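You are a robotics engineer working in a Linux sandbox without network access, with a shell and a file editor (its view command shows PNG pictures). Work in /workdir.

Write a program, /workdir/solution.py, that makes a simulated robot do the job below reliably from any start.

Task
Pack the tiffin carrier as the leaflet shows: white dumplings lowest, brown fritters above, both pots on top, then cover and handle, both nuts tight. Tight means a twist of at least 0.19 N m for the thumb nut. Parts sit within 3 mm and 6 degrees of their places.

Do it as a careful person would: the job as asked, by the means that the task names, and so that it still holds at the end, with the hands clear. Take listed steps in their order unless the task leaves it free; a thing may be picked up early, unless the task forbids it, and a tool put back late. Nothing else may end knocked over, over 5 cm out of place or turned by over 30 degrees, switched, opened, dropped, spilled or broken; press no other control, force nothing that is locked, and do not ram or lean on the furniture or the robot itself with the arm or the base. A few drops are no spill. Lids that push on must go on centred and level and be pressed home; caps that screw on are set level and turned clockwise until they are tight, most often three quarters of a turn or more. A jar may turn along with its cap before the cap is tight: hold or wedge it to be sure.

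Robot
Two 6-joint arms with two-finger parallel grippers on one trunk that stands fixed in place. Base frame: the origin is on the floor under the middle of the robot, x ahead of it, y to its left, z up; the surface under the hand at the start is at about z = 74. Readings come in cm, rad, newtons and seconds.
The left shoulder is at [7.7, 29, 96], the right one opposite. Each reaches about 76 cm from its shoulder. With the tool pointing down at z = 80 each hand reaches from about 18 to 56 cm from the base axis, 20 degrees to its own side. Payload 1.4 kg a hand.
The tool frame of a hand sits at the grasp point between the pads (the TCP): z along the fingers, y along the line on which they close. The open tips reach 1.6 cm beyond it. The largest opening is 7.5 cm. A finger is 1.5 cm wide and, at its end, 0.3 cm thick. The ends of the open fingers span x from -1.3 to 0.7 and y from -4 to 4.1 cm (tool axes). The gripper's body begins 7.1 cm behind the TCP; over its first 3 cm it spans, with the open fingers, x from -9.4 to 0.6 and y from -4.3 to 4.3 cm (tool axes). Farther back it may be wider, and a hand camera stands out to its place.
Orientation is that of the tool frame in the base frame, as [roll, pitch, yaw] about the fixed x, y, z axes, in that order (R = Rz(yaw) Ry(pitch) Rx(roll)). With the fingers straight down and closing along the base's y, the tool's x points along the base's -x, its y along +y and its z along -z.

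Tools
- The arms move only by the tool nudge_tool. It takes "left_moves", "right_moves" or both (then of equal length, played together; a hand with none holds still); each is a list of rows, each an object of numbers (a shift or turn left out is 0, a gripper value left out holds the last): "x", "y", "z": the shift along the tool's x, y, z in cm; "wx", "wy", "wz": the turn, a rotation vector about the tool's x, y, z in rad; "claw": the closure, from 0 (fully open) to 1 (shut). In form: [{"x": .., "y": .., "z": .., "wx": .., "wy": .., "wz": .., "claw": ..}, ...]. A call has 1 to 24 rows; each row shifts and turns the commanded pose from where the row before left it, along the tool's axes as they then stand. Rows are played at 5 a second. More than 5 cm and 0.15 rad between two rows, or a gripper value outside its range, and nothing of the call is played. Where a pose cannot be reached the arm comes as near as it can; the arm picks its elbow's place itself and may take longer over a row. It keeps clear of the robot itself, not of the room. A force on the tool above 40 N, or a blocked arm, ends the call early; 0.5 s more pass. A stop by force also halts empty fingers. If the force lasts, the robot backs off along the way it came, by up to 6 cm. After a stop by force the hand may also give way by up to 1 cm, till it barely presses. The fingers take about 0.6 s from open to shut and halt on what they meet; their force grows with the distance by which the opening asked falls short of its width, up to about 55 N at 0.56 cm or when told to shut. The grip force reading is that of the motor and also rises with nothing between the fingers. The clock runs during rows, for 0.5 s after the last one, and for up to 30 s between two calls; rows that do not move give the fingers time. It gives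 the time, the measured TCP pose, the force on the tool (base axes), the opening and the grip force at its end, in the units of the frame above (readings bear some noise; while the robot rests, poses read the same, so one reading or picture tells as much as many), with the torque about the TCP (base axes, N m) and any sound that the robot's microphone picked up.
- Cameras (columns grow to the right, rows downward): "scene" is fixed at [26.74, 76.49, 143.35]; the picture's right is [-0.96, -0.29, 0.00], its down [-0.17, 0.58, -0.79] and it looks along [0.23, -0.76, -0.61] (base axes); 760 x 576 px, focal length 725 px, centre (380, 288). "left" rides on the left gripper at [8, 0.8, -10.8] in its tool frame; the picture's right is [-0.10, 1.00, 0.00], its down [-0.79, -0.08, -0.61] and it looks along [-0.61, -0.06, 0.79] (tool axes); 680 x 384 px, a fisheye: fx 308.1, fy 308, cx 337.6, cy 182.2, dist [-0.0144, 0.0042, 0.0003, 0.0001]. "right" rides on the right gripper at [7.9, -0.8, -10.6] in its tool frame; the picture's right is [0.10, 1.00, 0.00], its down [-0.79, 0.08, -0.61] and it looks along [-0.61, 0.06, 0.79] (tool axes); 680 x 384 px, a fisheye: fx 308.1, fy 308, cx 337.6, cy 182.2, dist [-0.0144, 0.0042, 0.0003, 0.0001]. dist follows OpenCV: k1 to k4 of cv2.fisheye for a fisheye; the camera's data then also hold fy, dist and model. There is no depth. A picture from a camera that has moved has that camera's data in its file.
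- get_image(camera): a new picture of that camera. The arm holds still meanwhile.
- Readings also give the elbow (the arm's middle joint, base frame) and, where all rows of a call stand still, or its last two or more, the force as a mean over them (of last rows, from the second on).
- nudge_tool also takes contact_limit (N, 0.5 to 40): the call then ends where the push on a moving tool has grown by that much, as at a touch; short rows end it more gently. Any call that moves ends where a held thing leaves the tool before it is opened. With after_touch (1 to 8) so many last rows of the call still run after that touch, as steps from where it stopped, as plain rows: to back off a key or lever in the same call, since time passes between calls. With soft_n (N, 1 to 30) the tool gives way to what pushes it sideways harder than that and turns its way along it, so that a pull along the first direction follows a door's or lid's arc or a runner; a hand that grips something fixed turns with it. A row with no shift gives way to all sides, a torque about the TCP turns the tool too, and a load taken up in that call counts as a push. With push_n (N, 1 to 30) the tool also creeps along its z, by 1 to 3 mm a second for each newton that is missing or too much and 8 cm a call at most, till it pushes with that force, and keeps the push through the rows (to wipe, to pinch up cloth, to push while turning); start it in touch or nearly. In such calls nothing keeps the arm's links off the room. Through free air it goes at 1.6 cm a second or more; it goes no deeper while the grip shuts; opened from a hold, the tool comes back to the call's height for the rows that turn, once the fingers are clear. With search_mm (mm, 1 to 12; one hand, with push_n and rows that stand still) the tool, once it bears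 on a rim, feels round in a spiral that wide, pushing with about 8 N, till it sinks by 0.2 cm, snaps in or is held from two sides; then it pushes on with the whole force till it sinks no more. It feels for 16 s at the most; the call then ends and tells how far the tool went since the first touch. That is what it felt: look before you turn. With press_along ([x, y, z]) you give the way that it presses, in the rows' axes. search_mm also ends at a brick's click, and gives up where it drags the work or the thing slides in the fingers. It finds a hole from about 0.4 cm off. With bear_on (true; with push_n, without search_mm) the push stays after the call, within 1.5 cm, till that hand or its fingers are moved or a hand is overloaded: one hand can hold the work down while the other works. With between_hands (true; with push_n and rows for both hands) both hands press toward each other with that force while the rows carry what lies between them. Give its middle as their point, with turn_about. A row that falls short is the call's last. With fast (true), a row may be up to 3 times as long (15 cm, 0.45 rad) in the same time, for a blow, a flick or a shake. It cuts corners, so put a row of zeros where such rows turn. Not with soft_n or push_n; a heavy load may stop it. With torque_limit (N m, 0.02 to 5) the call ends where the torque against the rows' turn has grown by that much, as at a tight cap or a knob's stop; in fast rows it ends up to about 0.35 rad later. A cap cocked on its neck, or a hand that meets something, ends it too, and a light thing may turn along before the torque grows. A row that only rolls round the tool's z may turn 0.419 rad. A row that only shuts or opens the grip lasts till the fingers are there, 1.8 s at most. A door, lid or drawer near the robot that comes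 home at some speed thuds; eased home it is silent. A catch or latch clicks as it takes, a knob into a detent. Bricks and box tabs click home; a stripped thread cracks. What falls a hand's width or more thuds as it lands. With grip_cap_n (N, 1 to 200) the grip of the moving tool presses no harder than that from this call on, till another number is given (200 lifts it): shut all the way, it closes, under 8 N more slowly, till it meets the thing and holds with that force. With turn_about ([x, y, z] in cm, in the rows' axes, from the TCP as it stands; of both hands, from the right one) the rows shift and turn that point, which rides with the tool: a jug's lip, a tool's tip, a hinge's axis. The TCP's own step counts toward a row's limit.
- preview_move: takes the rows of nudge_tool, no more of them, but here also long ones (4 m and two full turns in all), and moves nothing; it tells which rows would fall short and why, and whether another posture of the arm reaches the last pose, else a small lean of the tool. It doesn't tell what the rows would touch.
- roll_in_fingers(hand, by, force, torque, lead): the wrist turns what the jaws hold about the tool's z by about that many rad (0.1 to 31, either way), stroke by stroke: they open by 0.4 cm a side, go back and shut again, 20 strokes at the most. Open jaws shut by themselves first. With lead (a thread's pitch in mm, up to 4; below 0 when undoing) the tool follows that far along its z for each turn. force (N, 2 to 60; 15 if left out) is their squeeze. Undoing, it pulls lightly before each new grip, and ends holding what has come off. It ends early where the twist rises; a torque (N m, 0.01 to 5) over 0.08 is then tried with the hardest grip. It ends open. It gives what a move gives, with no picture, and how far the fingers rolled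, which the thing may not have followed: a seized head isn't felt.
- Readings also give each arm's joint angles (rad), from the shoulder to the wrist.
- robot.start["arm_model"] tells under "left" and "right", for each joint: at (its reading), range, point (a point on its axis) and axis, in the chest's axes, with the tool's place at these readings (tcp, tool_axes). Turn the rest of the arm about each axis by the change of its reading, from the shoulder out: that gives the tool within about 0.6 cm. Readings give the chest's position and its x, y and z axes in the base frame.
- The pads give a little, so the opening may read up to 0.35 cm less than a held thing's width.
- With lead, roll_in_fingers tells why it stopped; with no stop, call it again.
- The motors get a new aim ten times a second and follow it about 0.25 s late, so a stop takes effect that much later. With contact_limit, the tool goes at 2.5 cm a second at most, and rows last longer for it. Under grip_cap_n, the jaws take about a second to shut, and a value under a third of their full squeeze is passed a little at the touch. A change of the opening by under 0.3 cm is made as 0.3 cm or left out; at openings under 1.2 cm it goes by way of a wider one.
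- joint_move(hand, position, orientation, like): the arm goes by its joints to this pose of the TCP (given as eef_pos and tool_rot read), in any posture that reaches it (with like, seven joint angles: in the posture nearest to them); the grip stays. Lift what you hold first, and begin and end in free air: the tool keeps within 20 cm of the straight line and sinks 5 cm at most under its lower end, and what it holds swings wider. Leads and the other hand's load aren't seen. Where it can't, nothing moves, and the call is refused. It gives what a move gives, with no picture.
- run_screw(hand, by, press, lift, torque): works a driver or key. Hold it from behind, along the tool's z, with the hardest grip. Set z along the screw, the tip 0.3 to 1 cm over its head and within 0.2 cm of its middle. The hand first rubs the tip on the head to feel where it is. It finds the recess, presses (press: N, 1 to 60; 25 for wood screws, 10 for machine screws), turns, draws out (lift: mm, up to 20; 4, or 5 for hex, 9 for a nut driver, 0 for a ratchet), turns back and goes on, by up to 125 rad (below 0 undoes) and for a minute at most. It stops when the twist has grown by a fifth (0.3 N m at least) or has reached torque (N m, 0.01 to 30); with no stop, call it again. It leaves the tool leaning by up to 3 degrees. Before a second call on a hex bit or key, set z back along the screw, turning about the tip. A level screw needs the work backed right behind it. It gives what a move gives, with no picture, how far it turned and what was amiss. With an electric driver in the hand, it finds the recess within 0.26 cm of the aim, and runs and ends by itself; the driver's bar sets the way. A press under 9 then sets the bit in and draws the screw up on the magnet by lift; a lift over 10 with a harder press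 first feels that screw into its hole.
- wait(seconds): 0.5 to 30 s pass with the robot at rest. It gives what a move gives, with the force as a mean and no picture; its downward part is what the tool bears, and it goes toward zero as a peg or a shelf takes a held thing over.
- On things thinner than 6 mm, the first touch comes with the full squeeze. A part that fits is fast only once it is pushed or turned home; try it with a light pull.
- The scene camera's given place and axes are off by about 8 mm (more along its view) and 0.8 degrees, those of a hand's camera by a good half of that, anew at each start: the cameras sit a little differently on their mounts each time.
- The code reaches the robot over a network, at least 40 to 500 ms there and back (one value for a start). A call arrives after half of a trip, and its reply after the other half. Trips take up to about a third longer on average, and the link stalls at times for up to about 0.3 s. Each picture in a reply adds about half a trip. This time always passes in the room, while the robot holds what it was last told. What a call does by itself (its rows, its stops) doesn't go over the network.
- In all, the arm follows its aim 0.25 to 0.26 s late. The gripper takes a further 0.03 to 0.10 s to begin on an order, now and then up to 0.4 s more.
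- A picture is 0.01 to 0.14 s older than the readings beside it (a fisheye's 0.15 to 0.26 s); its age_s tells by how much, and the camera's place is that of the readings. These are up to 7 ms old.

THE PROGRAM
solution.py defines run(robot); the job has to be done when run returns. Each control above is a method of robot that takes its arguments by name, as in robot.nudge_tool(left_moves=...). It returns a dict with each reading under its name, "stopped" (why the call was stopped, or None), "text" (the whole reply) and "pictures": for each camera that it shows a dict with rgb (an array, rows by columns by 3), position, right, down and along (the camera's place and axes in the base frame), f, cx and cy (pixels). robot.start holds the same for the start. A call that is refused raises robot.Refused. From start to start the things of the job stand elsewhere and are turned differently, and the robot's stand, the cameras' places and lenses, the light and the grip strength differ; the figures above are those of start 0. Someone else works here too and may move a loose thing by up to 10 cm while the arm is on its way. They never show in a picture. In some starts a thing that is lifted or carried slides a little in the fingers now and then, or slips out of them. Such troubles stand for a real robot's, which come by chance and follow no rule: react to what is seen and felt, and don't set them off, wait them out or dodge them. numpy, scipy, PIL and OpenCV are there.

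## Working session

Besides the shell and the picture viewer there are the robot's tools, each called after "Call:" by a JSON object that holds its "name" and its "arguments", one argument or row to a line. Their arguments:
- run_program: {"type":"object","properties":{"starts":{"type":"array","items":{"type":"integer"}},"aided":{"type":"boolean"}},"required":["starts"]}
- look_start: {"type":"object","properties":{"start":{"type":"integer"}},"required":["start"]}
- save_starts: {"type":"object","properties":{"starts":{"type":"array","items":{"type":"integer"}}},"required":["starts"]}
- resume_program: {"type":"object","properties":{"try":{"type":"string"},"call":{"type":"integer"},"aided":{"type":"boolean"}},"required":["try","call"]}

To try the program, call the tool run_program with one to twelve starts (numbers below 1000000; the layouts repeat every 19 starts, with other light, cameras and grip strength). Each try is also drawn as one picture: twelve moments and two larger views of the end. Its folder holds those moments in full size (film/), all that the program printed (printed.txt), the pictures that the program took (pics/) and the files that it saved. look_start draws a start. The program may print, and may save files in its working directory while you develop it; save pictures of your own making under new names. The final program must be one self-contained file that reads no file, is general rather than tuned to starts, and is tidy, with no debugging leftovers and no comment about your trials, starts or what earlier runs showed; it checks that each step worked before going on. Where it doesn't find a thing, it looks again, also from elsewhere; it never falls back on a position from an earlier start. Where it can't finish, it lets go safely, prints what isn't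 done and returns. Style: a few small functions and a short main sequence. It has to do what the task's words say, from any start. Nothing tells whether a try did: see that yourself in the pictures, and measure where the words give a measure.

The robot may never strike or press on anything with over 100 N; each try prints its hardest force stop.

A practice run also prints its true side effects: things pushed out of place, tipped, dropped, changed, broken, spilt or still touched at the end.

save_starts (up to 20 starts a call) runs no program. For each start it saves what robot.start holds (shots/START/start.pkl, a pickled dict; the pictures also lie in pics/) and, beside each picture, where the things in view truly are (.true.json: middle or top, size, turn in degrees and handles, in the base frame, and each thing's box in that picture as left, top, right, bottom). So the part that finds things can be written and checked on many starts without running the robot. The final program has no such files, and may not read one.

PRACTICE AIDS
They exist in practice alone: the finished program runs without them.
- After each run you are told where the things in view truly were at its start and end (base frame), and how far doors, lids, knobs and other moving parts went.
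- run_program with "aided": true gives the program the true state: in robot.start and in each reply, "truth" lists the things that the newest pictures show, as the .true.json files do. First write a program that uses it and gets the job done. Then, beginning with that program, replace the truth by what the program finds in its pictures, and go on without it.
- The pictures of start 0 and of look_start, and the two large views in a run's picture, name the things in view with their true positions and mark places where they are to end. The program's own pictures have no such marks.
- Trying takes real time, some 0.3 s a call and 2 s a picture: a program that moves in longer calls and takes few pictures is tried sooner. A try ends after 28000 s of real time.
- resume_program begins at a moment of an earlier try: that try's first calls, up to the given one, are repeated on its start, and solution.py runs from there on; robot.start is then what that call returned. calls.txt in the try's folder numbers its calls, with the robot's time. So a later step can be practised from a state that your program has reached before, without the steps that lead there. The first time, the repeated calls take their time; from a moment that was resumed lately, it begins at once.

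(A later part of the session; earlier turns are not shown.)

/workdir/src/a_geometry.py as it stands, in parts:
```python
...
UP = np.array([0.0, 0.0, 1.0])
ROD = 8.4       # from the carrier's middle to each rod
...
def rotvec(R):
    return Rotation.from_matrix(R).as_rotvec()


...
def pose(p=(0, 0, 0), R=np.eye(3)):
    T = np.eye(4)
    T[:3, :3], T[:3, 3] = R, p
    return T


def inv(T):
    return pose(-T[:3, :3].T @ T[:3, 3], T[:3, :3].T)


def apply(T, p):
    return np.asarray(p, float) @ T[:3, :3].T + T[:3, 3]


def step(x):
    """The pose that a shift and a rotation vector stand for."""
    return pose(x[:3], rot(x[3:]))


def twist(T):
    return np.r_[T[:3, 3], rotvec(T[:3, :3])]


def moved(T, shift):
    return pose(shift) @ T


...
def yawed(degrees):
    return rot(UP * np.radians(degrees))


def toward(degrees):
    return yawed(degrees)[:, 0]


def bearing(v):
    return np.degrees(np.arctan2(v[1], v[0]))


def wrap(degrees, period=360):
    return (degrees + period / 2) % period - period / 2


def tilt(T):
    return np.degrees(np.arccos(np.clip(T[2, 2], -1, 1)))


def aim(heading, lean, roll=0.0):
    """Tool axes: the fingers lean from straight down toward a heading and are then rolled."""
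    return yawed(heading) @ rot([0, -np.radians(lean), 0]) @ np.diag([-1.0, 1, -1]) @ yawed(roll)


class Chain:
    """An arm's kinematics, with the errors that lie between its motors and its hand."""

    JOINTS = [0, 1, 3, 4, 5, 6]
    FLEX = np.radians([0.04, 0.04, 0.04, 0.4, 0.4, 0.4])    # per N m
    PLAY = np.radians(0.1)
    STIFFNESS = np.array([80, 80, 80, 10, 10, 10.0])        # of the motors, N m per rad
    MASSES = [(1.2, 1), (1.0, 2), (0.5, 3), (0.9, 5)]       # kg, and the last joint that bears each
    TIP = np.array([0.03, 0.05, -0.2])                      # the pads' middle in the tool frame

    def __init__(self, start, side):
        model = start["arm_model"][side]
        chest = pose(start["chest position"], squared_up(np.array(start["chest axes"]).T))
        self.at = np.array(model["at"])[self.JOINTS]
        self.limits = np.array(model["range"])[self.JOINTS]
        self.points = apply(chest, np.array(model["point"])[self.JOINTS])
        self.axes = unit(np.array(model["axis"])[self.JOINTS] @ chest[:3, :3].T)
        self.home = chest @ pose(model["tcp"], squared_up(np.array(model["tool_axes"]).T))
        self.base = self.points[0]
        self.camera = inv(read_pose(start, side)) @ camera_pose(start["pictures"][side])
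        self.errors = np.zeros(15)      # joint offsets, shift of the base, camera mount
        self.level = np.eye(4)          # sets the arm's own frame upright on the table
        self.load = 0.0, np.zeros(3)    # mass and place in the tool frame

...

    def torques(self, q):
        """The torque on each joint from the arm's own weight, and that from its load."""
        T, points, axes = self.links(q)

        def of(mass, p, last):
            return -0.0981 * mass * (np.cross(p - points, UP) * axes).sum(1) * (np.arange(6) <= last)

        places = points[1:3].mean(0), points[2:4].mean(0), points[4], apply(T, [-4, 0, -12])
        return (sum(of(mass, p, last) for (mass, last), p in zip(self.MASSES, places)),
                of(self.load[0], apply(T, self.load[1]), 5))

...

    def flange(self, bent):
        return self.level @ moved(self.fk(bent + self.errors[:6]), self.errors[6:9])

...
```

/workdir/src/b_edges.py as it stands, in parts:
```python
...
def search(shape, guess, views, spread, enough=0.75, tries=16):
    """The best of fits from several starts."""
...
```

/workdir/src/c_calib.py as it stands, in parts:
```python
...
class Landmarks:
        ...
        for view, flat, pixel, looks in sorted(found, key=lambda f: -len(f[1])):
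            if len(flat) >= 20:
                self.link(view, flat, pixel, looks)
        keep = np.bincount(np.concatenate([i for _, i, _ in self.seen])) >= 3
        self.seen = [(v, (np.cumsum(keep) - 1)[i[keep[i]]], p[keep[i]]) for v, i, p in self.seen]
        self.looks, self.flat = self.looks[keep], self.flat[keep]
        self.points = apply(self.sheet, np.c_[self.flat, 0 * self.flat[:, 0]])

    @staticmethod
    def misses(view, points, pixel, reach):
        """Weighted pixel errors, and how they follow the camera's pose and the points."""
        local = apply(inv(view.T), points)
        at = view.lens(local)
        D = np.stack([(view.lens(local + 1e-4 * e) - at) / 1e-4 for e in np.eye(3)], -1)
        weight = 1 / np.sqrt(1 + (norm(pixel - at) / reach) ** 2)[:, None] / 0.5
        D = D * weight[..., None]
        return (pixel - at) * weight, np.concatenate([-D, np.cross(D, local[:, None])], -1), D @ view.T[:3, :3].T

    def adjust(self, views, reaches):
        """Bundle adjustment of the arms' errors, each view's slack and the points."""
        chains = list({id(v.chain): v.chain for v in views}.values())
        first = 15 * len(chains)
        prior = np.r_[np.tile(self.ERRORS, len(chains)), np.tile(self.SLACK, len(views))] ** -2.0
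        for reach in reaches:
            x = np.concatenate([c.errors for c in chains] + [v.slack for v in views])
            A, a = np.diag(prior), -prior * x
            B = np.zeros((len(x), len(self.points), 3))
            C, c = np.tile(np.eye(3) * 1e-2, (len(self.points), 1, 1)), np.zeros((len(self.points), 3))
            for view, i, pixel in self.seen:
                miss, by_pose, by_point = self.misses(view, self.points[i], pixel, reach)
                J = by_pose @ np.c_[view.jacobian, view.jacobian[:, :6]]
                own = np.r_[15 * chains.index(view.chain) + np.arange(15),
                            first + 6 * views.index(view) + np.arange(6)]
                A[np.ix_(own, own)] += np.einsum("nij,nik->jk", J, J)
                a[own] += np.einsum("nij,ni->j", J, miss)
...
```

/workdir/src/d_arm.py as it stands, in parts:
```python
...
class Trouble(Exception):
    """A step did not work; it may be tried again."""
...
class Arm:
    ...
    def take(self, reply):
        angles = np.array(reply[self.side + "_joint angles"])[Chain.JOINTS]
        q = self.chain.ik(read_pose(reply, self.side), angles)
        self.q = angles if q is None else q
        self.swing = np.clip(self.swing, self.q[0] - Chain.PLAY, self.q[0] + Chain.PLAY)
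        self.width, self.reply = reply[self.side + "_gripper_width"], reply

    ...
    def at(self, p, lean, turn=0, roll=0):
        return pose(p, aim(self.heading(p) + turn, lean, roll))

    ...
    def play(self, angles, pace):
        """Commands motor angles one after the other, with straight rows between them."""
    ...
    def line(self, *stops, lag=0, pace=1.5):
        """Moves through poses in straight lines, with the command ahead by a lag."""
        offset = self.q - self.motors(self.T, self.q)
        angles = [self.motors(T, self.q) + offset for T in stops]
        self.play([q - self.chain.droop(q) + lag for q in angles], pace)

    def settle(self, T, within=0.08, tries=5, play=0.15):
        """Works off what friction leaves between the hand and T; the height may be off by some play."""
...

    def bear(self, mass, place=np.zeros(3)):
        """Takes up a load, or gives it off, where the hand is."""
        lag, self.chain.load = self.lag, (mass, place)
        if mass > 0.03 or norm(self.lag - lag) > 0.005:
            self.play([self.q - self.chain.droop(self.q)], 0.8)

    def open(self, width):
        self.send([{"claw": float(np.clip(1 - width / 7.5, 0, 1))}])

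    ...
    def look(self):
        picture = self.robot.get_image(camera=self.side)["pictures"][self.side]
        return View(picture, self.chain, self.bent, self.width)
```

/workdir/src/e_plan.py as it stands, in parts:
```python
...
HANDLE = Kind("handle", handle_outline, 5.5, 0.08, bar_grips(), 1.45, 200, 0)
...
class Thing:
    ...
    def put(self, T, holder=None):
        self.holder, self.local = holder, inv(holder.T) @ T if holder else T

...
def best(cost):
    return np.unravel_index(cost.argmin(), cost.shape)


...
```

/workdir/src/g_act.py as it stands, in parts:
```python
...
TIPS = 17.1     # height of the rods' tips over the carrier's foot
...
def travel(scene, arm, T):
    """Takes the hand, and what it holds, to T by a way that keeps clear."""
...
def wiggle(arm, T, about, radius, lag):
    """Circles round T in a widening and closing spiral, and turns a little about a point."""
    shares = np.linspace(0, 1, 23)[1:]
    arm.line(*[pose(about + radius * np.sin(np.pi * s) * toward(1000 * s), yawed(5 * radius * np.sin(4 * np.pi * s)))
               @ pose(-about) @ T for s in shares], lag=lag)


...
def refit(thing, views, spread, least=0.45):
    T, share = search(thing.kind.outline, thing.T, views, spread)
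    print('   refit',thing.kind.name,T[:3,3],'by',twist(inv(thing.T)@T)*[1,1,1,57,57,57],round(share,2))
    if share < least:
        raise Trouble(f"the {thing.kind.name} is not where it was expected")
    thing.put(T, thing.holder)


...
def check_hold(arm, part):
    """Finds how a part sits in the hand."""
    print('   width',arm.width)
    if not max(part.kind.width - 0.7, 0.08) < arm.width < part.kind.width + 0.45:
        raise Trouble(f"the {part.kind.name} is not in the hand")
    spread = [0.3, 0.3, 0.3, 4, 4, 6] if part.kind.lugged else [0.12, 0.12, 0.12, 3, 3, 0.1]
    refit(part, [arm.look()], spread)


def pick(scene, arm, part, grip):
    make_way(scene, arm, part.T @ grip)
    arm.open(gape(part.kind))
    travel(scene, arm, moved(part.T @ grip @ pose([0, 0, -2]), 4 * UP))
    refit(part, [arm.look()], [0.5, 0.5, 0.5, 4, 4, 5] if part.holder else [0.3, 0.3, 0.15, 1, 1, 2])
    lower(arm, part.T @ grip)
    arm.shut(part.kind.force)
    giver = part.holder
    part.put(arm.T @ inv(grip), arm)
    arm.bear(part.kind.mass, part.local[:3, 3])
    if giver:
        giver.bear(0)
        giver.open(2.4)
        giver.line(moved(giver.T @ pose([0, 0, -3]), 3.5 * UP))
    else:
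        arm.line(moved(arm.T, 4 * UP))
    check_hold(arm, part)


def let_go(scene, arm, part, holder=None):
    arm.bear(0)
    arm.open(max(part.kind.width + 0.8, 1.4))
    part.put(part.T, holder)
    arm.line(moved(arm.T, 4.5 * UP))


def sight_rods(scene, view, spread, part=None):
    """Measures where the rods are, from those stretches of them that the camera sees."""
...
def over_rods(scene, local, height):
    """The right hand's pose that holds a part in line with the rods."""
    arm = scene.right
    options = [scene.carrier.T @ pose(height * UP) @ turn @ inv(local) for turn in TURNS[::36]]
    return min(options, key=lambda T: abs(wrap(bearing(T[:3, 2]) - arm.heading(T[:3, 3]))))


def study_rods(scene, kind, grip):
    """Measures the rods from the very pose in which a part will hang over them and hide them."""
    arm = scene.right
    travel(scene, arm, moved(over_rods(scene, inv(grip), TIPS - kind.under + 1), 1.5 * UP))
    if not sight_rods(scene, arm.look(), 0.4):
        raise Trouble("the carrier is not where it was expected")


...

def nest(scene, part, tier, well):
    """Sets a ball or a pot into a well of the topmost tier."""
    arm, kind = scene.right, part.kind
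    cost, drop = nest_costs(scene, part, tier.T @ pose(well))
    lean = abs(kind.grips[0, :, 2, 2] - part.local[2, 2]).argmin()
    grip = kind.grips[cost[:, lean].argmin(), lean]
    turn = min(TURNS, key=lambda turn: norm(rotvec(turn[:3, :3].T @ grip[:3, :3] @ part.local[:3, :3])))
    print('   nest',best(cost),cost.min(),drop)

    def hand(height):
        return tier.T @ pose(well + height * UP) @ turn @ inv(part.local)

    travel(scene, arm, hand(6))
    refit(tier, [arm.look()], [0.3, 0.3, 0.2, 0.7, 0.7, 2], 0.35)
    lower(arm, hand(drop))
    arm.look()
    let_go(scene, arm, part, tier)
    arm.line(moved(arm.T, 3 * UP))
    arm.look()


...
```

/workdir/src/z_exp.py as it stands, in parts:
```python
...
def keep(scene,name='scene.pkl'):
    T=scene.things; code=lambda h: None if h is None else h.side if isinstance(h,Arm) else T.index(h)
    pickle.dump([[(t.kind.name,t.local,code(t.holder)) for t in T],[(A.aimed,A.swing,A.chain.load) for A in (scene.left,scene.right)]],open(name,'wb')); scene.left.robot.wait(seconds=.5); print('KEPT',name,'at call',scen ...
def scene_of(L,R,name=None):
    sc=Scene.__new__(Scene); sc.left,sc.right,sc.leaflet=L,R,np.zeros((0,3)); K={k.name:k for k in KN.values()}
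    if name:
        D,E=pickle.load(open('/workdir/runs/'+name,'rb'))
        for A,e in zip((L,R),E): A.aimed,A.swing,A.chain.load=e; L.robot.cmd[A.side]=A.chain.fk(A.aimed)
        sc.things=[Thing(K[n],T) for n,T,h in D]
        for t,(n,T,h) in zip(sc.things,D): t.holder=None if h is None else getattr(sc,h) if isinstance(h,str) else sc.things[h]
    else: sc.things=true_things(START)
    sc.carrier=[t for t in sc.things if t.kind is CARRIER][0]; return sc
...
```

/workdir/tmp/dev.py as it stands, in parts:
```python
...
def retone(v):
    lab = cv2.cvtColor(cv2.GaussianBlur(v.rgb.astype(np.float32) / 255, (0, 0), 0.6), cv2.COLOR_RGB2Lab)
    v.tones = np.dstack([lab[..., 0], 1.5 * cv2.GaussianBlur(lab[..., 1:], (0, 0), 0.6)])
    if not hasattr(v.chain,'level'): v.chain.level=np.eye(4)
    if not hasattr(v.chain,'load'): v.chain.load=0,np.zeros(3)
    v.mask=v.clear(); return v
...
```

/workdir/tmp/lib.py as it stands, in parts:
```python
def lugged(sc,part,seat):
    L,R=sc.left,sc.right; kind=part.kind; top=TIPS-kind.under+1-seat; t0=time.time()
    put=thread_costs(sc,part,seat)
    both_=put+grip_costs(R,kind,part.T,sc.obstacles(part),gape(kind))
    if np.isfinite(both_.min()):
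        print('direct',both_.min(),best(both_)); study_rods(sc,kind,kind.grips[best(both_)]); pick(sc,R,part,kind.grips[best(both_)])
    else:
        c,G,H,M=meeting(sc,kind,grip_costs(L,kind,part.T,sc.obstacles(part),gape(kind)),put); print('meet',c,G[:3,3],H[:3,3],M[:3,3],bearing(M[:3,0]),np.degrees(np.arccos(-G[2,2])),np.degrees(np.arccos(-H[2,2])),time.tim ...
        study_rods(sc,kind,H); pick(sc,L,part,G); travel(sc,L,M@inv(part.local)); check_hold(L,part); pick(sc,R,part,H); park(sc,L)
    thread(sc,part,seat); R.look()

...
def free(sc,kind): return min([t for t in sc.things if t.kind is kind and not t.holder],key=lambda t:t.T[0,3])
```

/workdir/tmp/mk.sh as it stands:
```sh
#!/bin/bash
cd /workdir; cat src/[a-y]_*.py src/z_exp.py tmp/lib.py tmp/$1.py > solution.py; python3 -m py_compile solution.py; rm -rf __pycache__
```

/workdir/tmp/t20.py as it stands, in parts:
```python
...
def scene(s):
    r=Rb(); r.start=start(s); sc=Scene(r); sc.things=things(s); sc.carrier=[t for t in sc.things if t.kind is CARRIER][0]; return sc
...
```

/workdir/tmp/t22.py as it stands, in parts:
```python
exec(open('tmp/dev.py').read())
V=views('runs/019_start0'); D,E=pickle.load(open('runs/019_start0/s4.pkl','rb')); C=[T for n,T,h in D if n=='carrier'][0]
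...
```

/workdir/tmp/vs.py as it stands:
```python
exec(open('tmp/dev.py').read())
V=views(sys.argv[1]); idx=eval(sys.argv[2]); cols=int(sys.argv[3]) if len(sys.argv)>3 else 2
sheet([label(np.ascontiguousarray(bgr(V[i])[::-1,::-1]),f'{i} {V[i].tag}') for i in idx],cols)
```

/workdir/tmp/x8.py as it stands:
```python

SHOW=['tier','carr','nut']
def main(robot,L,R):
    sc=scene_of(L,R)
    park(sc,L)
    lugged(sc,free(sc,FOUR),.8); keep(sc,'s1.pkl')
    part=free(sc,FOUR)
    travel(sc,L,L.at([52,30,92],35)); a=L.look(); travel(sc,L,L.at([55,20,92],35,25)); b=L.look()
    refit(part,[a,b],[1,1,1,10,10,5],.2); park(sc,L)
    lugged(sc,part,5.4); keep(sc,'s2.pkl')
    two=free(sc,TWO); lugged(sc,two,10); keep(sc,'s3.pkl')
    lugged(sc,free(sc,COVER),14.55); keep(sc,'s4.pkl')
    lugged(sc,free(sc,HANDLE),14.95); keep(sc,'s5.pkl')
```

View /workdir/tmp/sheet.png

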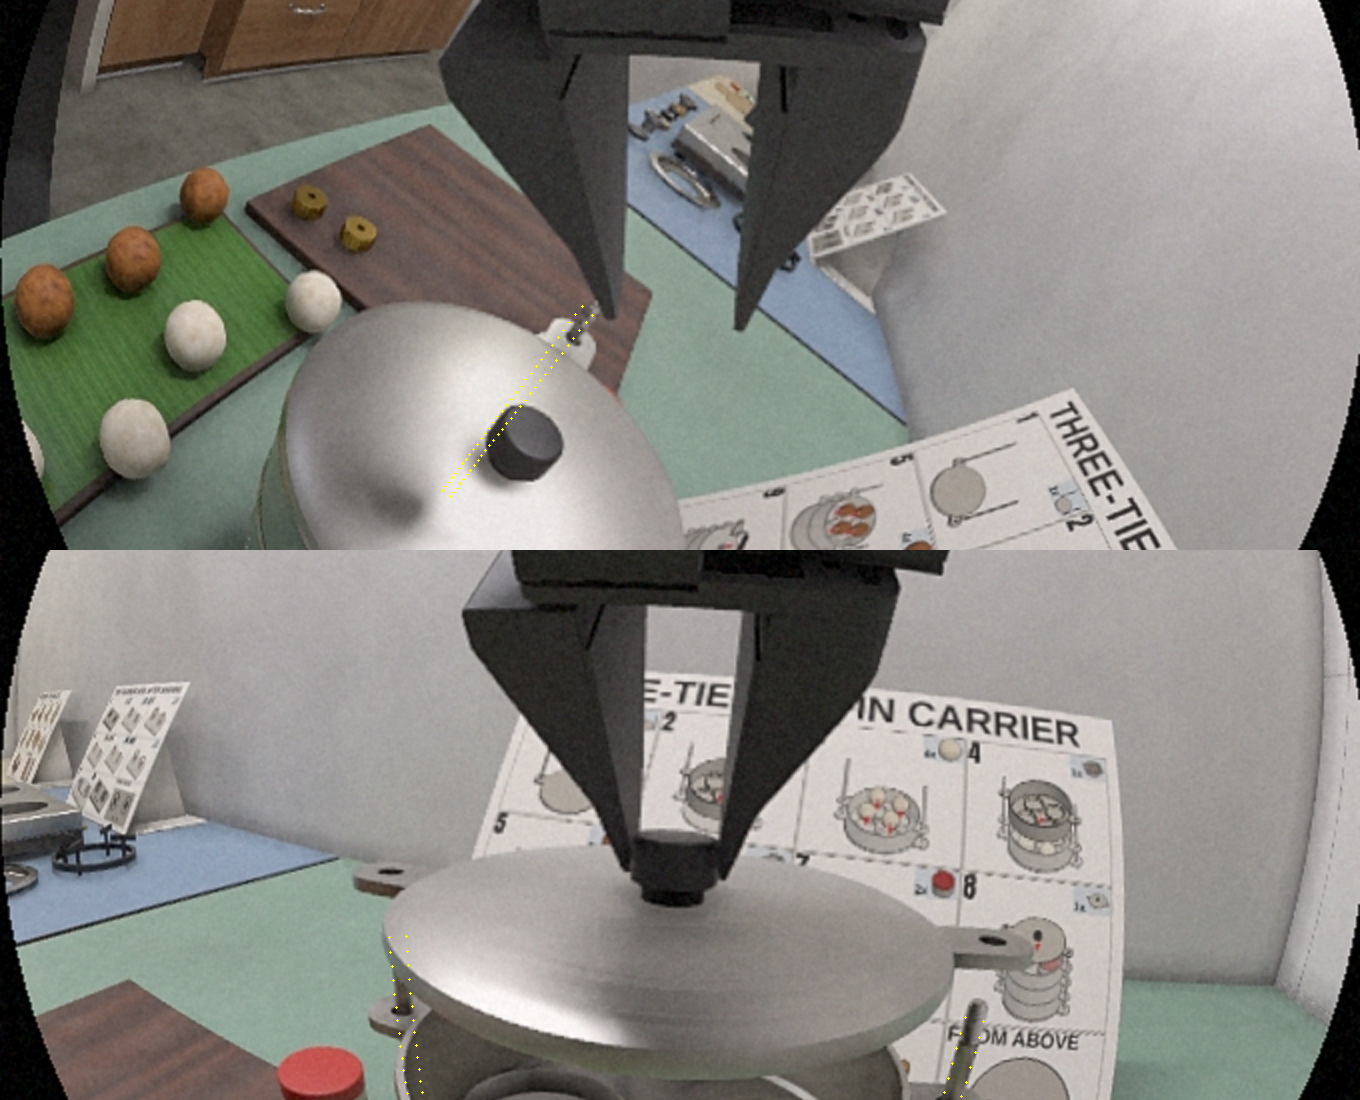

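```bash
cd /workdir && python3 - <<'E'
s=open('src/a_geometry.py').read()
a=s.index("    def torques(self"); b=s.index("    def flange")
s=s[:a]+'''    @staticmethod
    def torque(links, mass, place, last=5):
        """The torque of a weight on each joint."""
        return -0.0981 * mass * (np.cross(place - links[1], UP) * links[2]).sum(1) * (np.arange(6) <= last)

    def sag(self, q):
        """How far the arm's weight and its load bend each joint beyond its motor."""
        T, points, _ = links = self.links(q)
        weights = [(1.2, points[1:3].mean(0), 1), (1.0, points[2:4].mean(0), 2), (0.5, points[4], 3),
                   (0.9, apply(T, [-4, 0, -12])), (self.mass, apply(T, self.centre))]
        torque = sum(self.torque(links, *weight) for weight in weights)
        return self.FLEX * torque + self.PLAY * np.tanh(torque / 0.02)

    def droop(self, q, mass=None):
        """How far the load, or another mass in its place, turns each motor from its command."""
        links = self.links(q)
        return self.torque(links, self.mass if mass is None else mass, apply(links[0], self.centre)) / self.STIFFNESS

'''+s[b:]
s=s.replace("""    MASSES = [(1.2, 1), (1.0, 2), (0.5, 3), (0.9, 5)]       # kg, and the last joint that bears each
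""","").replace("self.load = 0.0, np.zeros(3)    # mass and place in the tool frame","self.mass, self.centre = 0.0, np.zeros(3)   # of the load: kg, and its place in the tool frame")
open('src/a_geometry.py','w').write(s)
s=open('src/d_arm.py').read()
a=s.index("    def bear("); b=s.index("    def open")
s=s[:a]+'''    def bear(self, mass, centre=np.zeros(3)):
        """Takes up a load, or gives it off, where the hand is."""
        change, self.chain.mass, self.chain.centre = abs(mass - self.chain.mass), mass, centre
        if change > 0.03:
            self.play([self.q - self.chain.droop(self.q)], 0.8)

    def push(self, force):
        """The lag with which the hand presses straight down on its load."""
        return self.chain.droop(self.q, force / 9.81)

'''+s[b:]
open('src/d_arm.py','w').write(s)
for f in ('src/z_exp.py',):
    s=open(f).read()
    s=s.replace("(A.aimed,A.swing,A.chain.load)","(A.aimed,A.swing,(A.chain.mass,A.chain.centre))").replace("A.aimed,A.swing,A.chain.load=e","A.aimed,A.swing,(A.chain.mass,A.chain.centre)=e")
    open(f,'w').write(s)
s=open('tmp/dev.py').read()
s=s.replace("if not hasattr(v.chain,'load'): v.chain.load=0,np.zeros(3)","v.chain.mass,v.chain.centre=0,np.zeros(3)")
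open('tmp/dev.py','w').write(s)

s=open('src/g_act.py').read()
a=s.index("def study_rods("); b=s.index("def nest(")
s=s[:a]+'''def study_rods(scene):
    """Measures the rods from in front of the carrier."""
    arm, foot = scene.right, scene.carrier.T[:3, 3]
    ahead = toward(wrap(bearing(scene.carrier.T[:3, 1]), 180))
    travel(scene, arm, pose(foot + 19.5 * UP - 6 * ahead, aim(bearing(ahead), 36)))
    if not sight_rods(scene, arm.look(), 0.4):
        raise Trouble("the carrier is not where it was expected")


def thread(scene, part, seat):
    """Slides a part's lugs down the rods, till it sits at a height over the carrier's foot."""
    arm, carrier = scene.right, scene.carrier
    top = TIPS - part.kind.under

    def hand(height):
        return over_rods(scene, part.local, height)

    def height():
        print('   holes',(apply(inv(carrier.T) @ part.T, [[ROD, 0, 0], [-ROD, 0, 0]]) - [0,0,top]).round(2).tolist(),'lag',np.degrees(arm.lag).round(1))
        return apply(inv(carrier.T) @ part.T, [[ROD, 0, 0], [-ROD, 0, 0]])[:, 2].max()

    def coax(below, lag=0):
        for radius in (0.15, 0.3, 0.45):
            if height() > below:
                wiggle(arm, hand(max(height() - 0.4, seat)), carrier.T[:3, 3], radius, lag + arm.push(1))
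        return height() <= below

    front = -carrier.T[:3, 1] * np.sign(carrier.T[0, 1])
    travel(scene, arm, moved(hand(top + 2.5), 10 * front))
    check_hold(arm, part)
    arm.line(moved(hand(top + 1.8), 2 * front), hand(top + 1.2))
    for attempt in range(4):
        arm.settle(hand(top + 0.8), 0.15, 3, 0.3)
        view = arm.look()
        refit(part, [view], [0.2, 0.2, 0.2, 2, 2, 2])
        sight_rods(scene, view, 0.1 if attempt == 0 else 0.25, part)
        arm.line(hand(top + 0.4), lag=arm.lag)
        arm.settle(hand(top + 0.2), 0.06, 6, 0.1)
        lag = arm.lag
        height()
        arm.line(hand(top - 0.4), lag=lag + arm.push(0.3), pace=0.2)
        if coax(top - 0.8, lag):
            break
        arm.line(hand(top + 1.6))
    else:
        raise Trouble(f"the {part.kind.name} does not go onto the rods")
    for goal in np.linspace(top - 1, seat, int((top - seat) / 3) + 2)[1:]:
        arm.line(hand(goal), lag=arm.push(1), pace=0.8)
        coax(goal + 0.6)
    let_go(scene, arm, part, carrier)


'''+s[b:]
open('src/g_act.py','w').write(s)
s=open('tmp/lib.py').read()
s=s.replace("study_rods(sc,kind,kind.grips[best(both_)]);","").replace("study_rods(sc,kind,H);","").replace("L,R=sc.left,sc.right; kind=part.kind; top","study_rods(sc); L,R=sc.left,sc.right; kind=part.kind; top").replace("; R.look()","")
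open('tmp/lib.py','w').write(s)
open('tmp/x8.py','w').write('''
SHOW=['tier','carr','nut']
def main(robot,L,R):
    sc=scene_of(L,R,'019_start0/s4.pkl')
    lugged(sc,free(sc,HANDLE),15.1); study_rods(sc); keep(sc,'s5.pkl')
    for p,lean,turn in (([47,5,86],20,0),([44,8,83],30,20),([46,8,82],35,-25)):
        travel(sc,R,R.at(p,lean,turn)); R.look()
''')
E
tmp/mk.sh x8
```

```text
Sorry: IndentationError: unexpected indent (solution.py, line 1109)
```

Call:
{"name": "resume_program", "arguments": {
  "try": "019_start0",
  "call": 160,
  "aided": true
}}

```text
start 0: the program crashed; ended at 240 s after 0 calls; force stops 0; side effects: none; picture: runs/020_start0/film.png
truly, at the start (base frame, cm): tiffin carrier middle [65.3, -10.2, 82.5], turned -83.0 degrees; four-well tier middle [70.2, 28.3, 77.4], turned -128.0 degrees; rice dumpling middle [50.7, 2.0, 76.4], turned 171.0 degrees; rice dumpling middle [48.7, -6.4, 76.4], turned -90.0 degrees; rice dumpling middle [51.7, -13.1, 76.4], turned 3.0 degrees; rice dumpling middle [48.7, -19.2, 76.4], turned -90.0 degrees; four-well tier middle [46.2, 24.5, 77.5], turned -86.0 degrees; unniyappam fritter middle [39.7, 1.5, 76.4], turned 55.0 degrees; unniyappam fritter middle [42.3, -6.4, 76.4], turned -90.0 degrees; unniyappam fritter middle [42.3, -12.8, 76.4], turned -90.0 degrees; unniyappam fritter middle [39.7, -18.2, 76.4], turned 85.0 degrees; two-well tier middle [67.1, -50.5, 77.5], turned -131.0 degrees; chutney pot middle [68.8, 9.4, 77.0], turned -74.0 degrees; chutney pot middle [58.3, 5.4, 76.5], turned -28.0 degrees; carrier cover middle [42.8, -45.3, 76.4], turned 105.0 degrees; carrying handle middle [60.1, -30.3, 78.0], turned 0.0 degrees
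truly, at the end (base frame, cm): tiffin carrier middle [65.2, -9.9, 82.5], turned -86.0 degrees; four-well tier middle [65.1, -9.9, 81.7], turned 94.0 degrees; rice dumpling middle [50.7, 2.0, 76.4], turned 171.0 degrees; rice dumpling middle [48.7, -6.4, 76.4], turned -90.0 degrees; rice dumpling middle [51.7, -13.1, 76.4], turned 3.0 degrees; rice dumpling middle [48.7, -19.2, 76.4], turned -90.0 degrees; four-well tier middle [65.1, -9.9, 77.1], turned -85.0 degrees; unniyappam fritter middle [39.7, 1.5, 76.4], turned 55.0 degrees; unniyappam fritter middle [42.3, -6.4, 76.4], turned -90.0 degrees; unniyappam fritter middle [42.3, -12.8, 76.4], turned -90.0 degrees; unniyappam fritter middle [39.7, -18.2, 76.4], turned 85.0 degrees; two-well tier middle [65.2, -9.9, 86.3], turned -85.0 degrees; chutney pot middle [68.8, 9.4, 77.0], turned -74.0 degrees; chutney pot middle [58.3, 5.4, 76.5], turned -28.0 degrees; carrier cover middle [65.2, -10.0, 89.8], turned 94.0 degrees; carrying handle middle [60.1, -30.3, 78.0], turned 0.0 degrees
Traceback (most recent call last):
  File "solution.py", line 1109
    pick(sc,L,part,G); travel(sc,L,M@inv(part.local)); check_hold(L,part); pick(sc,R,part,H); park(sc,L)
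IndentationError: unexpected indent
```

```bash
cd /workdir && cat runs/020_start0/out.txt | cut -c1-200; python3 tmp/vs.py runs/020_start0 "range(len(V))[:8]" 2
```

```text
cat: runs/020_start0/out.txt: No such file or directory
Traceback (most recent call last):
  File "/workdir/tmp/vs.py", line 2, in <module>
    V=views(sys.argv[1]); idx=eval(sys.argv[2]); cols=int(sys.argv[3]) if len(sys.argv)>3 else 2
  File "<string>", line 48, in views
FileNotFoundError: [Errno 2] No such file or directory: 'runs/020_start0/views.pkl'
```

View /workdir/tmp/sheet.png

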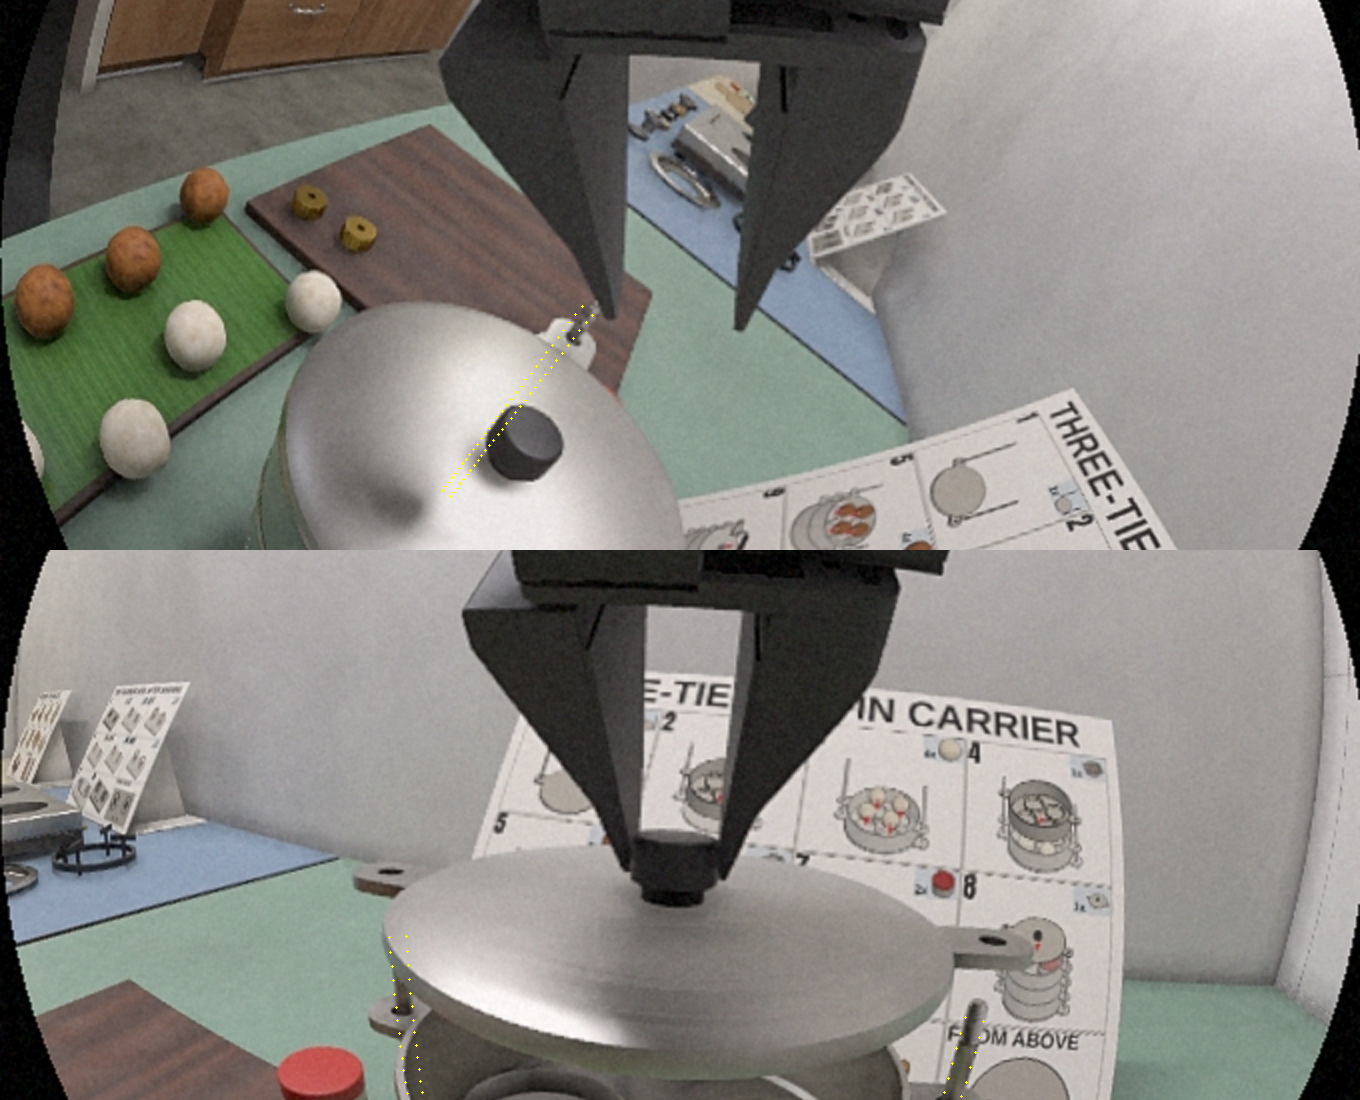

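```bash
cd /workdir && sed -i 's/^         pick(sc,L,part,G)/        pick(sc,L,part,G)/' tmp/lib.py && tmp/mk.sh x8
```

```text
(no output)
```

Call:
{"name": "resume_program", "arguments": {
  "try": "019_start0",
  "call": 160,
  "aided": true
}}

```text
start 0: the program ran to its end; ended at 260 s after 15 calls; force stops 0; side effects: carrier handle is still touched; picture: runs/021_start0/film.png
truly, at the start (base frame, cm): tiffin carrier middle [65.3, -10.2, 82.5], turned -83.0 degrees; four-well tier middle [70.2, 28.3, 77.4], turned -128.0 degrees; rice dumpling middle [50.7, 2.0, 76.4], turned 171.0 degrees; rice dumpling middle [48.7, -6.4, 76.4], turned -90.0 degrees; rice dumpling middle [51.7, -13.1, 76.4], turned 3.0 degrees; rice dumpling middle [48.7, -19.2, 76.4], turned -90.0 degrees; four-well tier middle [46.2, 24.5, 77.5], turned -86.0 degrees; unniyappam fritter middle [39.7, 1.5, 76.4], turned 55.0 degrees; unniyappam fritter middle [42.3, -6.4, 76.4], turned -90.0 degrees; unniyappam fritter middle [42.3, -12.8, 76.4], turned -90.0 degrees; unniyappam fritter middle [39.7, -18.2, 76.4], turned 85.0 degrees; two-well tier middle [67.1, -50.5, 77.5], turned -131.0 degrees; chutney pot middle [68.8, 9.4, 77.0], turned -74.0 degrees; chutney pot middle [58.3, 5.4, 76.5], turned -28.0 degrees; carrier cover middle [42.8, -45.3, 76.4], turned 105.0 degrees; carrying handle middle [60.1, -30.3, 78.0], turned 0.0 degrees
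truly, at the end (base frame, cm): tiffin carrier middle [65.2, -9.9, 82.5], turned -86.0 degrees; four-well tier middle [65.1, -9.9, 81.7], turned 94.0 degrees; rice dumpling middle [50.7, 2.0, 76.4], turned 171.0 degrees; rice dumpling middle [48.7, -6.4, 76.4], turned -90.0 degrees; rice dumpling middle [51.7, -13.1, 76.4], turned 3.0 degrees; rice dumpling middle [48.7, -19.2, 76.4], turned -90.0 degrees; four-well tier middle [65.1, -9.9, 77.1], turned -85.0 degrees; unniyappam fritter middle [39.7, 1.5, 76.4], turned 55.0 degrees; unniyappam fritter middle [42.3, -6.4, 76.4], turned -90.0 degrees; unniyappam fritter middle [42.3, -12.8, 76.4], turned -90.0 degrees; unniyappam fritter middle [39.7, -18.2, 76.4], turned 85.0 degrees; two-well tier middle [65.2, -9.9, 86.3], turned -85.0 degrees; chutney pot middle [68.8, 9.4, 77.0], turned -74.0 degrees; chutney pot middle [58.3, 5.4, 76.5], turned -28.0 degrees; carrier cover middle [65.2, -10.0, 89.8], turned 94.0 degrees; carrying handle middle [55.8, -11.9, 96.1], turned 84.0 degrees
```

```bash
cd /workdir && cat runs/021_start0/out.txt | cut -c1-200; python3 tmp/vs.py runs/021_start0 "range(len(V))[1:9]" 2
```

```text
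snap 0 call 2 study_rods right [ 59.62 -11.04  93.11] w 2.94 [('tiffin ca', [65.2, -9.9, 82.5], -86.0, 0), ('four-well', [65.1, -9.9, 81.7], 94.0, 0), ('two-well ', [65.2, -9.9, 86.3], -85.0, 0), ('ca
   rods by [ 0.12  0.04  0.   -0.    0.01 -0.59] 0.93 76
direct 2.0388312508406923 (np.int64(63), np.int64(8))
snap 1 call 5 pick right [ 58.59 -29.11  85.82] w 3.84 [('carrying ', [60.1, -30.3, 78.0], 0.0, 0)]
   refit handle [ 60.23 -30.18  75.11] by [ 0.13  0.12 -0.09 -0.42 -0.3  -0.74] 0.72
   width 1.5
snap 2 call 12 check_hold right [ 59.53 -30.19  83.32] w 1.5 [('carrying ', [60.0, -30.4, 81.3], -1.0, 1)]
   refit handle [ 60.29 -30.26  78.52] by [ 0.12 -0.05 -0.12 -0.72 -0.11 -0.02] 0.77
   width 1.5
snap 3 call 15 check_hold right [ 55.6  -12.    97.84] w 1.5 [('carrier c', [65.2, -10.0, 89.8], 94.0, 0), ('carrying ', [55.8, -11.9, 96.1], 84.0, 18)]
   refit handle [ 55.66 -11.14  93.29] by [ 0.07 -0.22  0.24 -1.65 -1.59  0.24] 0.42
Traceback (most recent call last):
  File "solution.py", line 1096, in run
    try: main(*setup(robot,START))
         ~~~~^^^^^^^^^^^^^^^^^^^^^
  File "solution.py", line 1127, in main
    lugged(sc,free(sc,HANDLE),15.1); study_rods(sc); keep(sc,'s5.pkl')
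    ~~~~~~^^^^^^^^^^^^^^^^^^^^^^^^^
  File "solution.py", line 1110, in lugged
    thread(sc,part,seat)
    ~~~~~~^^^^^^^^^^^^^^
  File "solution.py", line 979, in thread
    check_hold(arm, part)
    ~~~~~~~~~~^^^^^^^^^^^
  File "solution.py", line 894, in check_hold
    refit(part, [arm.look()], spread)
    ~~~~~^^^^^^^^^^^^^^^^^^^^^^^^^^^^
  File "solution.py", line 880, in refit
    raise Trouble(f"the {thing.kind.name} is not where it was expected")
<run_path>.Trouble: the handle is not where it was expected
```

View /workdir/tmp/sheet.png

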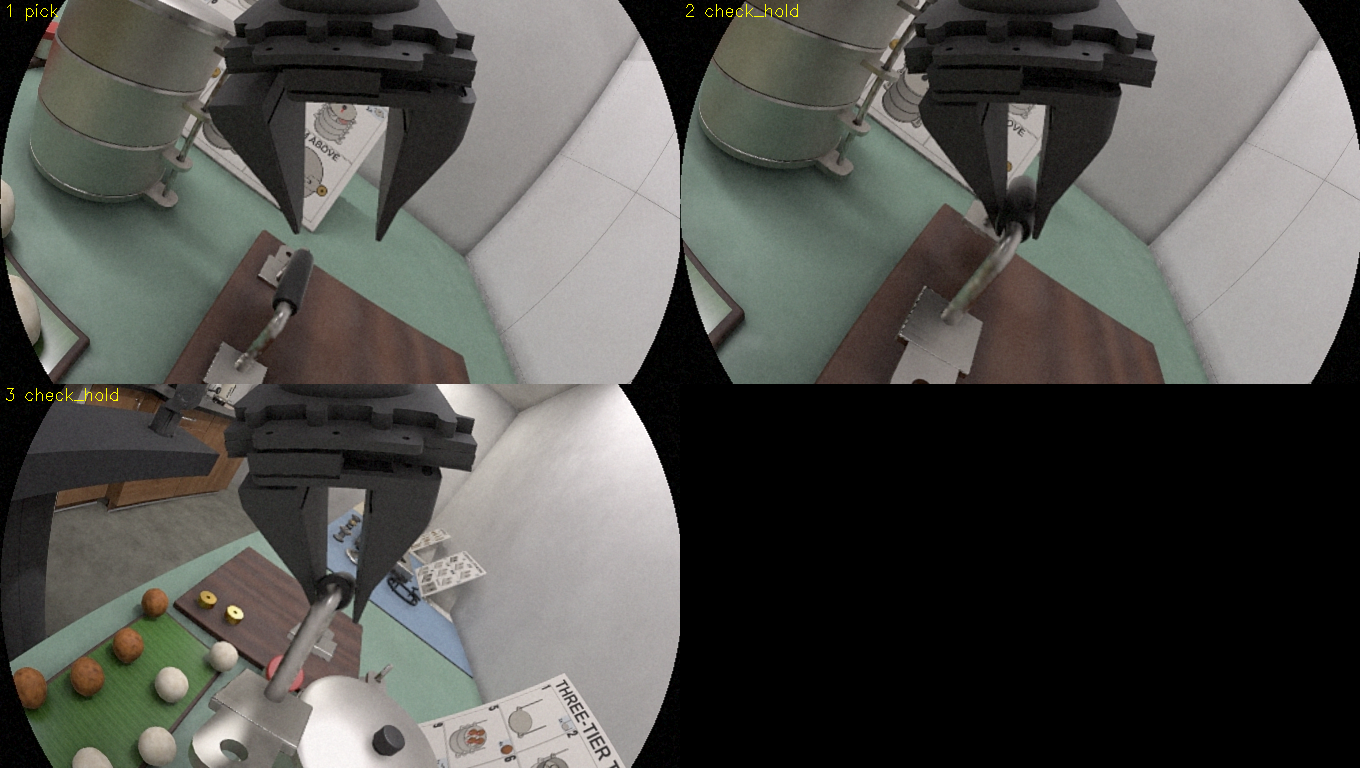

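```bash
cd /workdir && tail -6 runs/021_start0/trace.txt | sed 's/ F .* w / w /'
```

```text
8 play/line r 1 [ 59.52 -30.19  80.56] lag [-0.08 -0.02  0.13] [-0.2  0.3  0.2] w 3.84 0.0
9 shut/pick r 1 [ 59.52 -30.2   80.59] lag [-0.08 -0.03  0.16] [-0.3  0.2  0.1] w 1.5 55.5
10 play/bear r 1 [ 59.57 -30.24  80.65] lag [-0.22  0.01 -0.39] [0.2 0.8 0.2] w 1.5 55.0
11 play/line r 3 [ 59.51 -30.24  84.07] lag [-0.32  0.05 -1.05] [0.1 1.3 0.2] w 1.5 54.5
13 play/go r 24 [ 55.71 -11.24 100.32] lag [-0.19 -0.31 -1.14] [-0.6  1.9 -0.3] w 1.5 54.6
14 play/go r 1 [ 55.51 -11.27  99.14] lag [-0.23 -0.29 -1.15] [-0.6  1.9 -0.3] w 1.5 55.2
```

```bash
cd /workdir && python3 - <<'E'
s=open('src/g_act.py').read()
a=s.index("    spread = [0.3, 0.3, 0.3, 4, 4, 6] if"); b=s.index("def pick(")
s=s[:a]+'''    spread = [0.3, 0.3, 0.3, 4, 4, 5] if part.kind.lugged else [0.12, 0.12, 0.12, 3, 3, 0.1]
    view = arm.look()
    T, share = search(part.kind.outline, part.T, [view], spread, tries=6)
    for pivot in (10, -10, 20, -20, 30, -30, 40, -40):
        for slide in (0, 0.5):
            if share < 0.65:
                slid = arm.T @ step(np.array([0, 0, slide, 0, np.radians(pivot), 0])) @ part.local
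                T, share = max((T, share), search(part.kind.outline, slid, [view], spread, tries=2), key=lambda f: f[1])
    print('   hold',part.kind.name,T[:3,3],round(tilt(T),1),'by',twist(inv(part.T)@T)*[1,1,1,57,57,57],round(share,2))
    if share < 0.4:
        raise Trouble(f"the {part.kind.name} sits oddly in the hand")
    part.put(T, arm)


'''+s[b:]
open('src/g_act.py','w').write(s)
E
tmp/mk.sh x8
```

```text
(no output)
```

Call:
{"name": "resume_program", "arguments": {
  "try": "019_start0",
  "call": 160,
  "aided": true
}}

```text
start 0: the program ran to its end; ended at 270 s after 25 calls; force stops 0; side effects: carrier handle is still touched; picture: runs/022_start0/film.png
truly, at the start (base frame, cm): tiffin carrier middle [65.3, -10.2, 82.5], turned -83.0 degrees; four-well tier middle [70.2, 28.3, 77.4], turned -128.0 degrees; rice dumpling middle [50.7, 2.0, 76.4], turned 171.0 degrees; rice dumpling middle [48.7, -6.4, 76.4], turned -90.0 degrees; rice dumpling middle [51.7, -13.1, 76.4], turned 3.0 degrees; rice dumpling middle [48.7, -19.2, 76.4], turned -90.0 degrees; four-well tier middle [46.2, 24.5, 77.5], turned -86.0 degrees; unniyappam fritter middle [39.7, 1.5, 76.4], turned 55.0 degrees; unniyappam fritter middle [42.3, -6.4, 76.4], turned -90.0 degrees; unniyappam fritter middle [42.3, -12.8, 76.4], turned -90.0 degrees; unniyappam fritter middle [39.7, -18.2, 76.4], turned 85.0 degrees; two-well tier middle [67.1, -50.5, 77.5], turned -131.0 degrees; chutney pot middle [68.8, 9.4, 77.0], turned -74.0 degrees; chutney pot middle [58.3, 5.4, 76.5], turned -28.0 degrees; carrier cover middle [42.8, -45.3, 76.4], turned 105.0 degrees; carrying handle middle [60.1, -30.3, 78.0], turned 0.0 degrees
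truly, at the end (base frame, cm): tiffin carrier middle [65.2, -9.9, 82.5], turned -86.0 degrees; four-well tier middle [65.1, -9.9, 81.7], turned 94.0 degrees; rice dumpling middle [50.7, 2.0, 76.4], turned 171.0 degrees; rice dumpling middle [48.7, -6.4, 76.4], turned -90.0 degrees; rice dumpling middle [51.7, -13.1, 76.4], turned 3.0 degrees; rice dumpling middle [48.7, -19.2, 76.4], turned -90.0 degrees; four-well tier middle [65.1, -9.9, 77.1], turned -85.0 degrees; unniyappam fritter middle [39.7, 1.5, 76.4], turned 55.0 degrees; unniyappam fritter middle [42.3, -6.4, 76.4], turned -90.0 degrees; unniyappam fritter middle [42.3, -12.8, 76.4], turned -90.0 degrees; unniyappam fritter middle [39.7, -18.2, 76.4], turned 85.0 degrees; two-well tier middle [65.2, -9.9, 86.3], turned -85.0 degrees; chutney pot middle [68.8, 9.4, 77.0], turned -74.0 degrees; chutney pot middle [58.3, 5.4, 76.5], turned -28.0 degrees; carrier cover middle [65.2, -10.0, 89.8], turned 94.0 degrees; carrying handle middle [65.7, -11.0, 95.0], turned 79.0 degrees
```

```bash
cd /workdir && cat runs/022_start0/out.txt | cut -c1-200; python3 tmp/vs.py runs/022_start0 "range(len(V))[3:9]" 2; head -3 runs/022_start0/calls.txt; tail -1 runs/022_start0/calls.txt
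```

```text
snap 0 call 2 study_rods right [ 59.62 -11.04  93.11] w 2.94 [('tiffin ca', [65.2, -9.9, 82.5], -86.0, 0), ('four-well', [65.1, -9.9, 81.7], 94.0, 0), ('two-well ', [65.2, -9.9, 86.3], -85.0, 0), ('ca
   rods by [ 0.12  0.04  0.   -0.    0.01 -0.59] 0.93 76
direct 2.0388312508406923 (np.int64(63), np.int64(8))
snap 1 call 5 pick right [ 58.62 -29.14  85.87] w 3.84 [('carrying ', [60.1, -30.3, 78.0], 0.0, 0)]
   refit handle [ 60.24 -30.23  75.14] by [ 0.14  0.07 -0.06 -0.52 -0.35 -0.88] 0.73
   width 1.5
snap 2 call 17 check_hold right [ 59.83 -30.25  83.7 ] w 1.5 [('carrying ', [60.2, -30.4, 81.6], -1.0, 3)]
   hold handle [ 60.49 -30.25  78.7 ] 1.7 by [-0.05  0.04 -0.34  2.25  0.12  0.24] 0.76
   width 1.5
snap 3 call 20 check_hold right [ 55.4  -11.91  98.15] w 1.5 [('carrying ', [55.9, -11.8, 96.0], 86.0, 16)]
   hold handle [ 55.28 -10.54  93.25] 7.8 by [ 0.78  0.08  0.11 -0.04 -8.09  6.44] 0.42
snap 4 call 25 thread right [ 65.2  -10.71  96.91] w 1.5 [('two-well ', [65.2, -9.9, 86.3], -85.0, 0), ('carrier c', [65.2, -10.0, 89.8], 94.0, 0), ('carrying ', [65.7, -11.0, 95.0], 79.0, 23)]
   refit handle [ 65.18 -10.    91.94] by [ 0.01  0.11  0.08 -1.05  0.77  0.46] 0.33
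Traceback (most recent call last):
  File "solution.py", line 1106, in run
    try: main(*setup(robot,START))
         ~~~~^^^^^^^^^^^^^^^^^^^^^
  File "solution.py", line 1137, in main
    lugged(sc,free(sc,HANDLE),15.1); study_rods(sc); keep(sc,'s5.pkl')
    ~~~~~~^^^^^^^^^^^^^^^^^^^^^^^^^
  File "solution.py", line 1120, in lugged
    thread(sc,part,seat)
    ~~~~~~^^^^^^^^^^^^^^
  File "solution.py", line 994, in thread
    refit(part, [view], [0.2, 0.2, 0.2, 2, 2, 2])
    ~~~~~^^^^^^^^^^^^^^^^^^^^^^^^^^^^^^^^^^^^^^^^
  File "solution.py", line 880, in refit
    raise Trouble(f"the {thing.kind.name} is not where it was expected")
<run_path>.Trouble: the handle is not where it was expected
1 2.9 s nudge_tool
2 7.0 s nudge_tool
3 7.1 s get_image
185 269.8 s get_image
```

```bash
cd /workdir && cat > tmp/x10.py <<'E'
SHOW=['carrying']; NEAR=30
def main(robot,L,R):
    sc=scene_of(L,R,'019_start0/s4.pkl'); part=free(sc,HANDLE)
    pick(sc,R,part,HANDLE.grips[63,8]); T=R.T
    for i in range(2): R.take(robot.wait(seconds=4)); R.look()
    for d in ([-5,0,2],[-10,0,6],[-12,5,10],[-12,10,12]):
        R.line(moved(T,np.array(d,float))); R.look(); print(np.degrees(rotvec(R.T[:3,:3]@T[:3,:3].T)))
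    T=R.T
    for a in (20,40,60):
        R.line(pose(T[:3,3],yawed(a)@T[:3,:3])); R.look()
E
tmp/mk.sh x10
```

```text
(no output)
```

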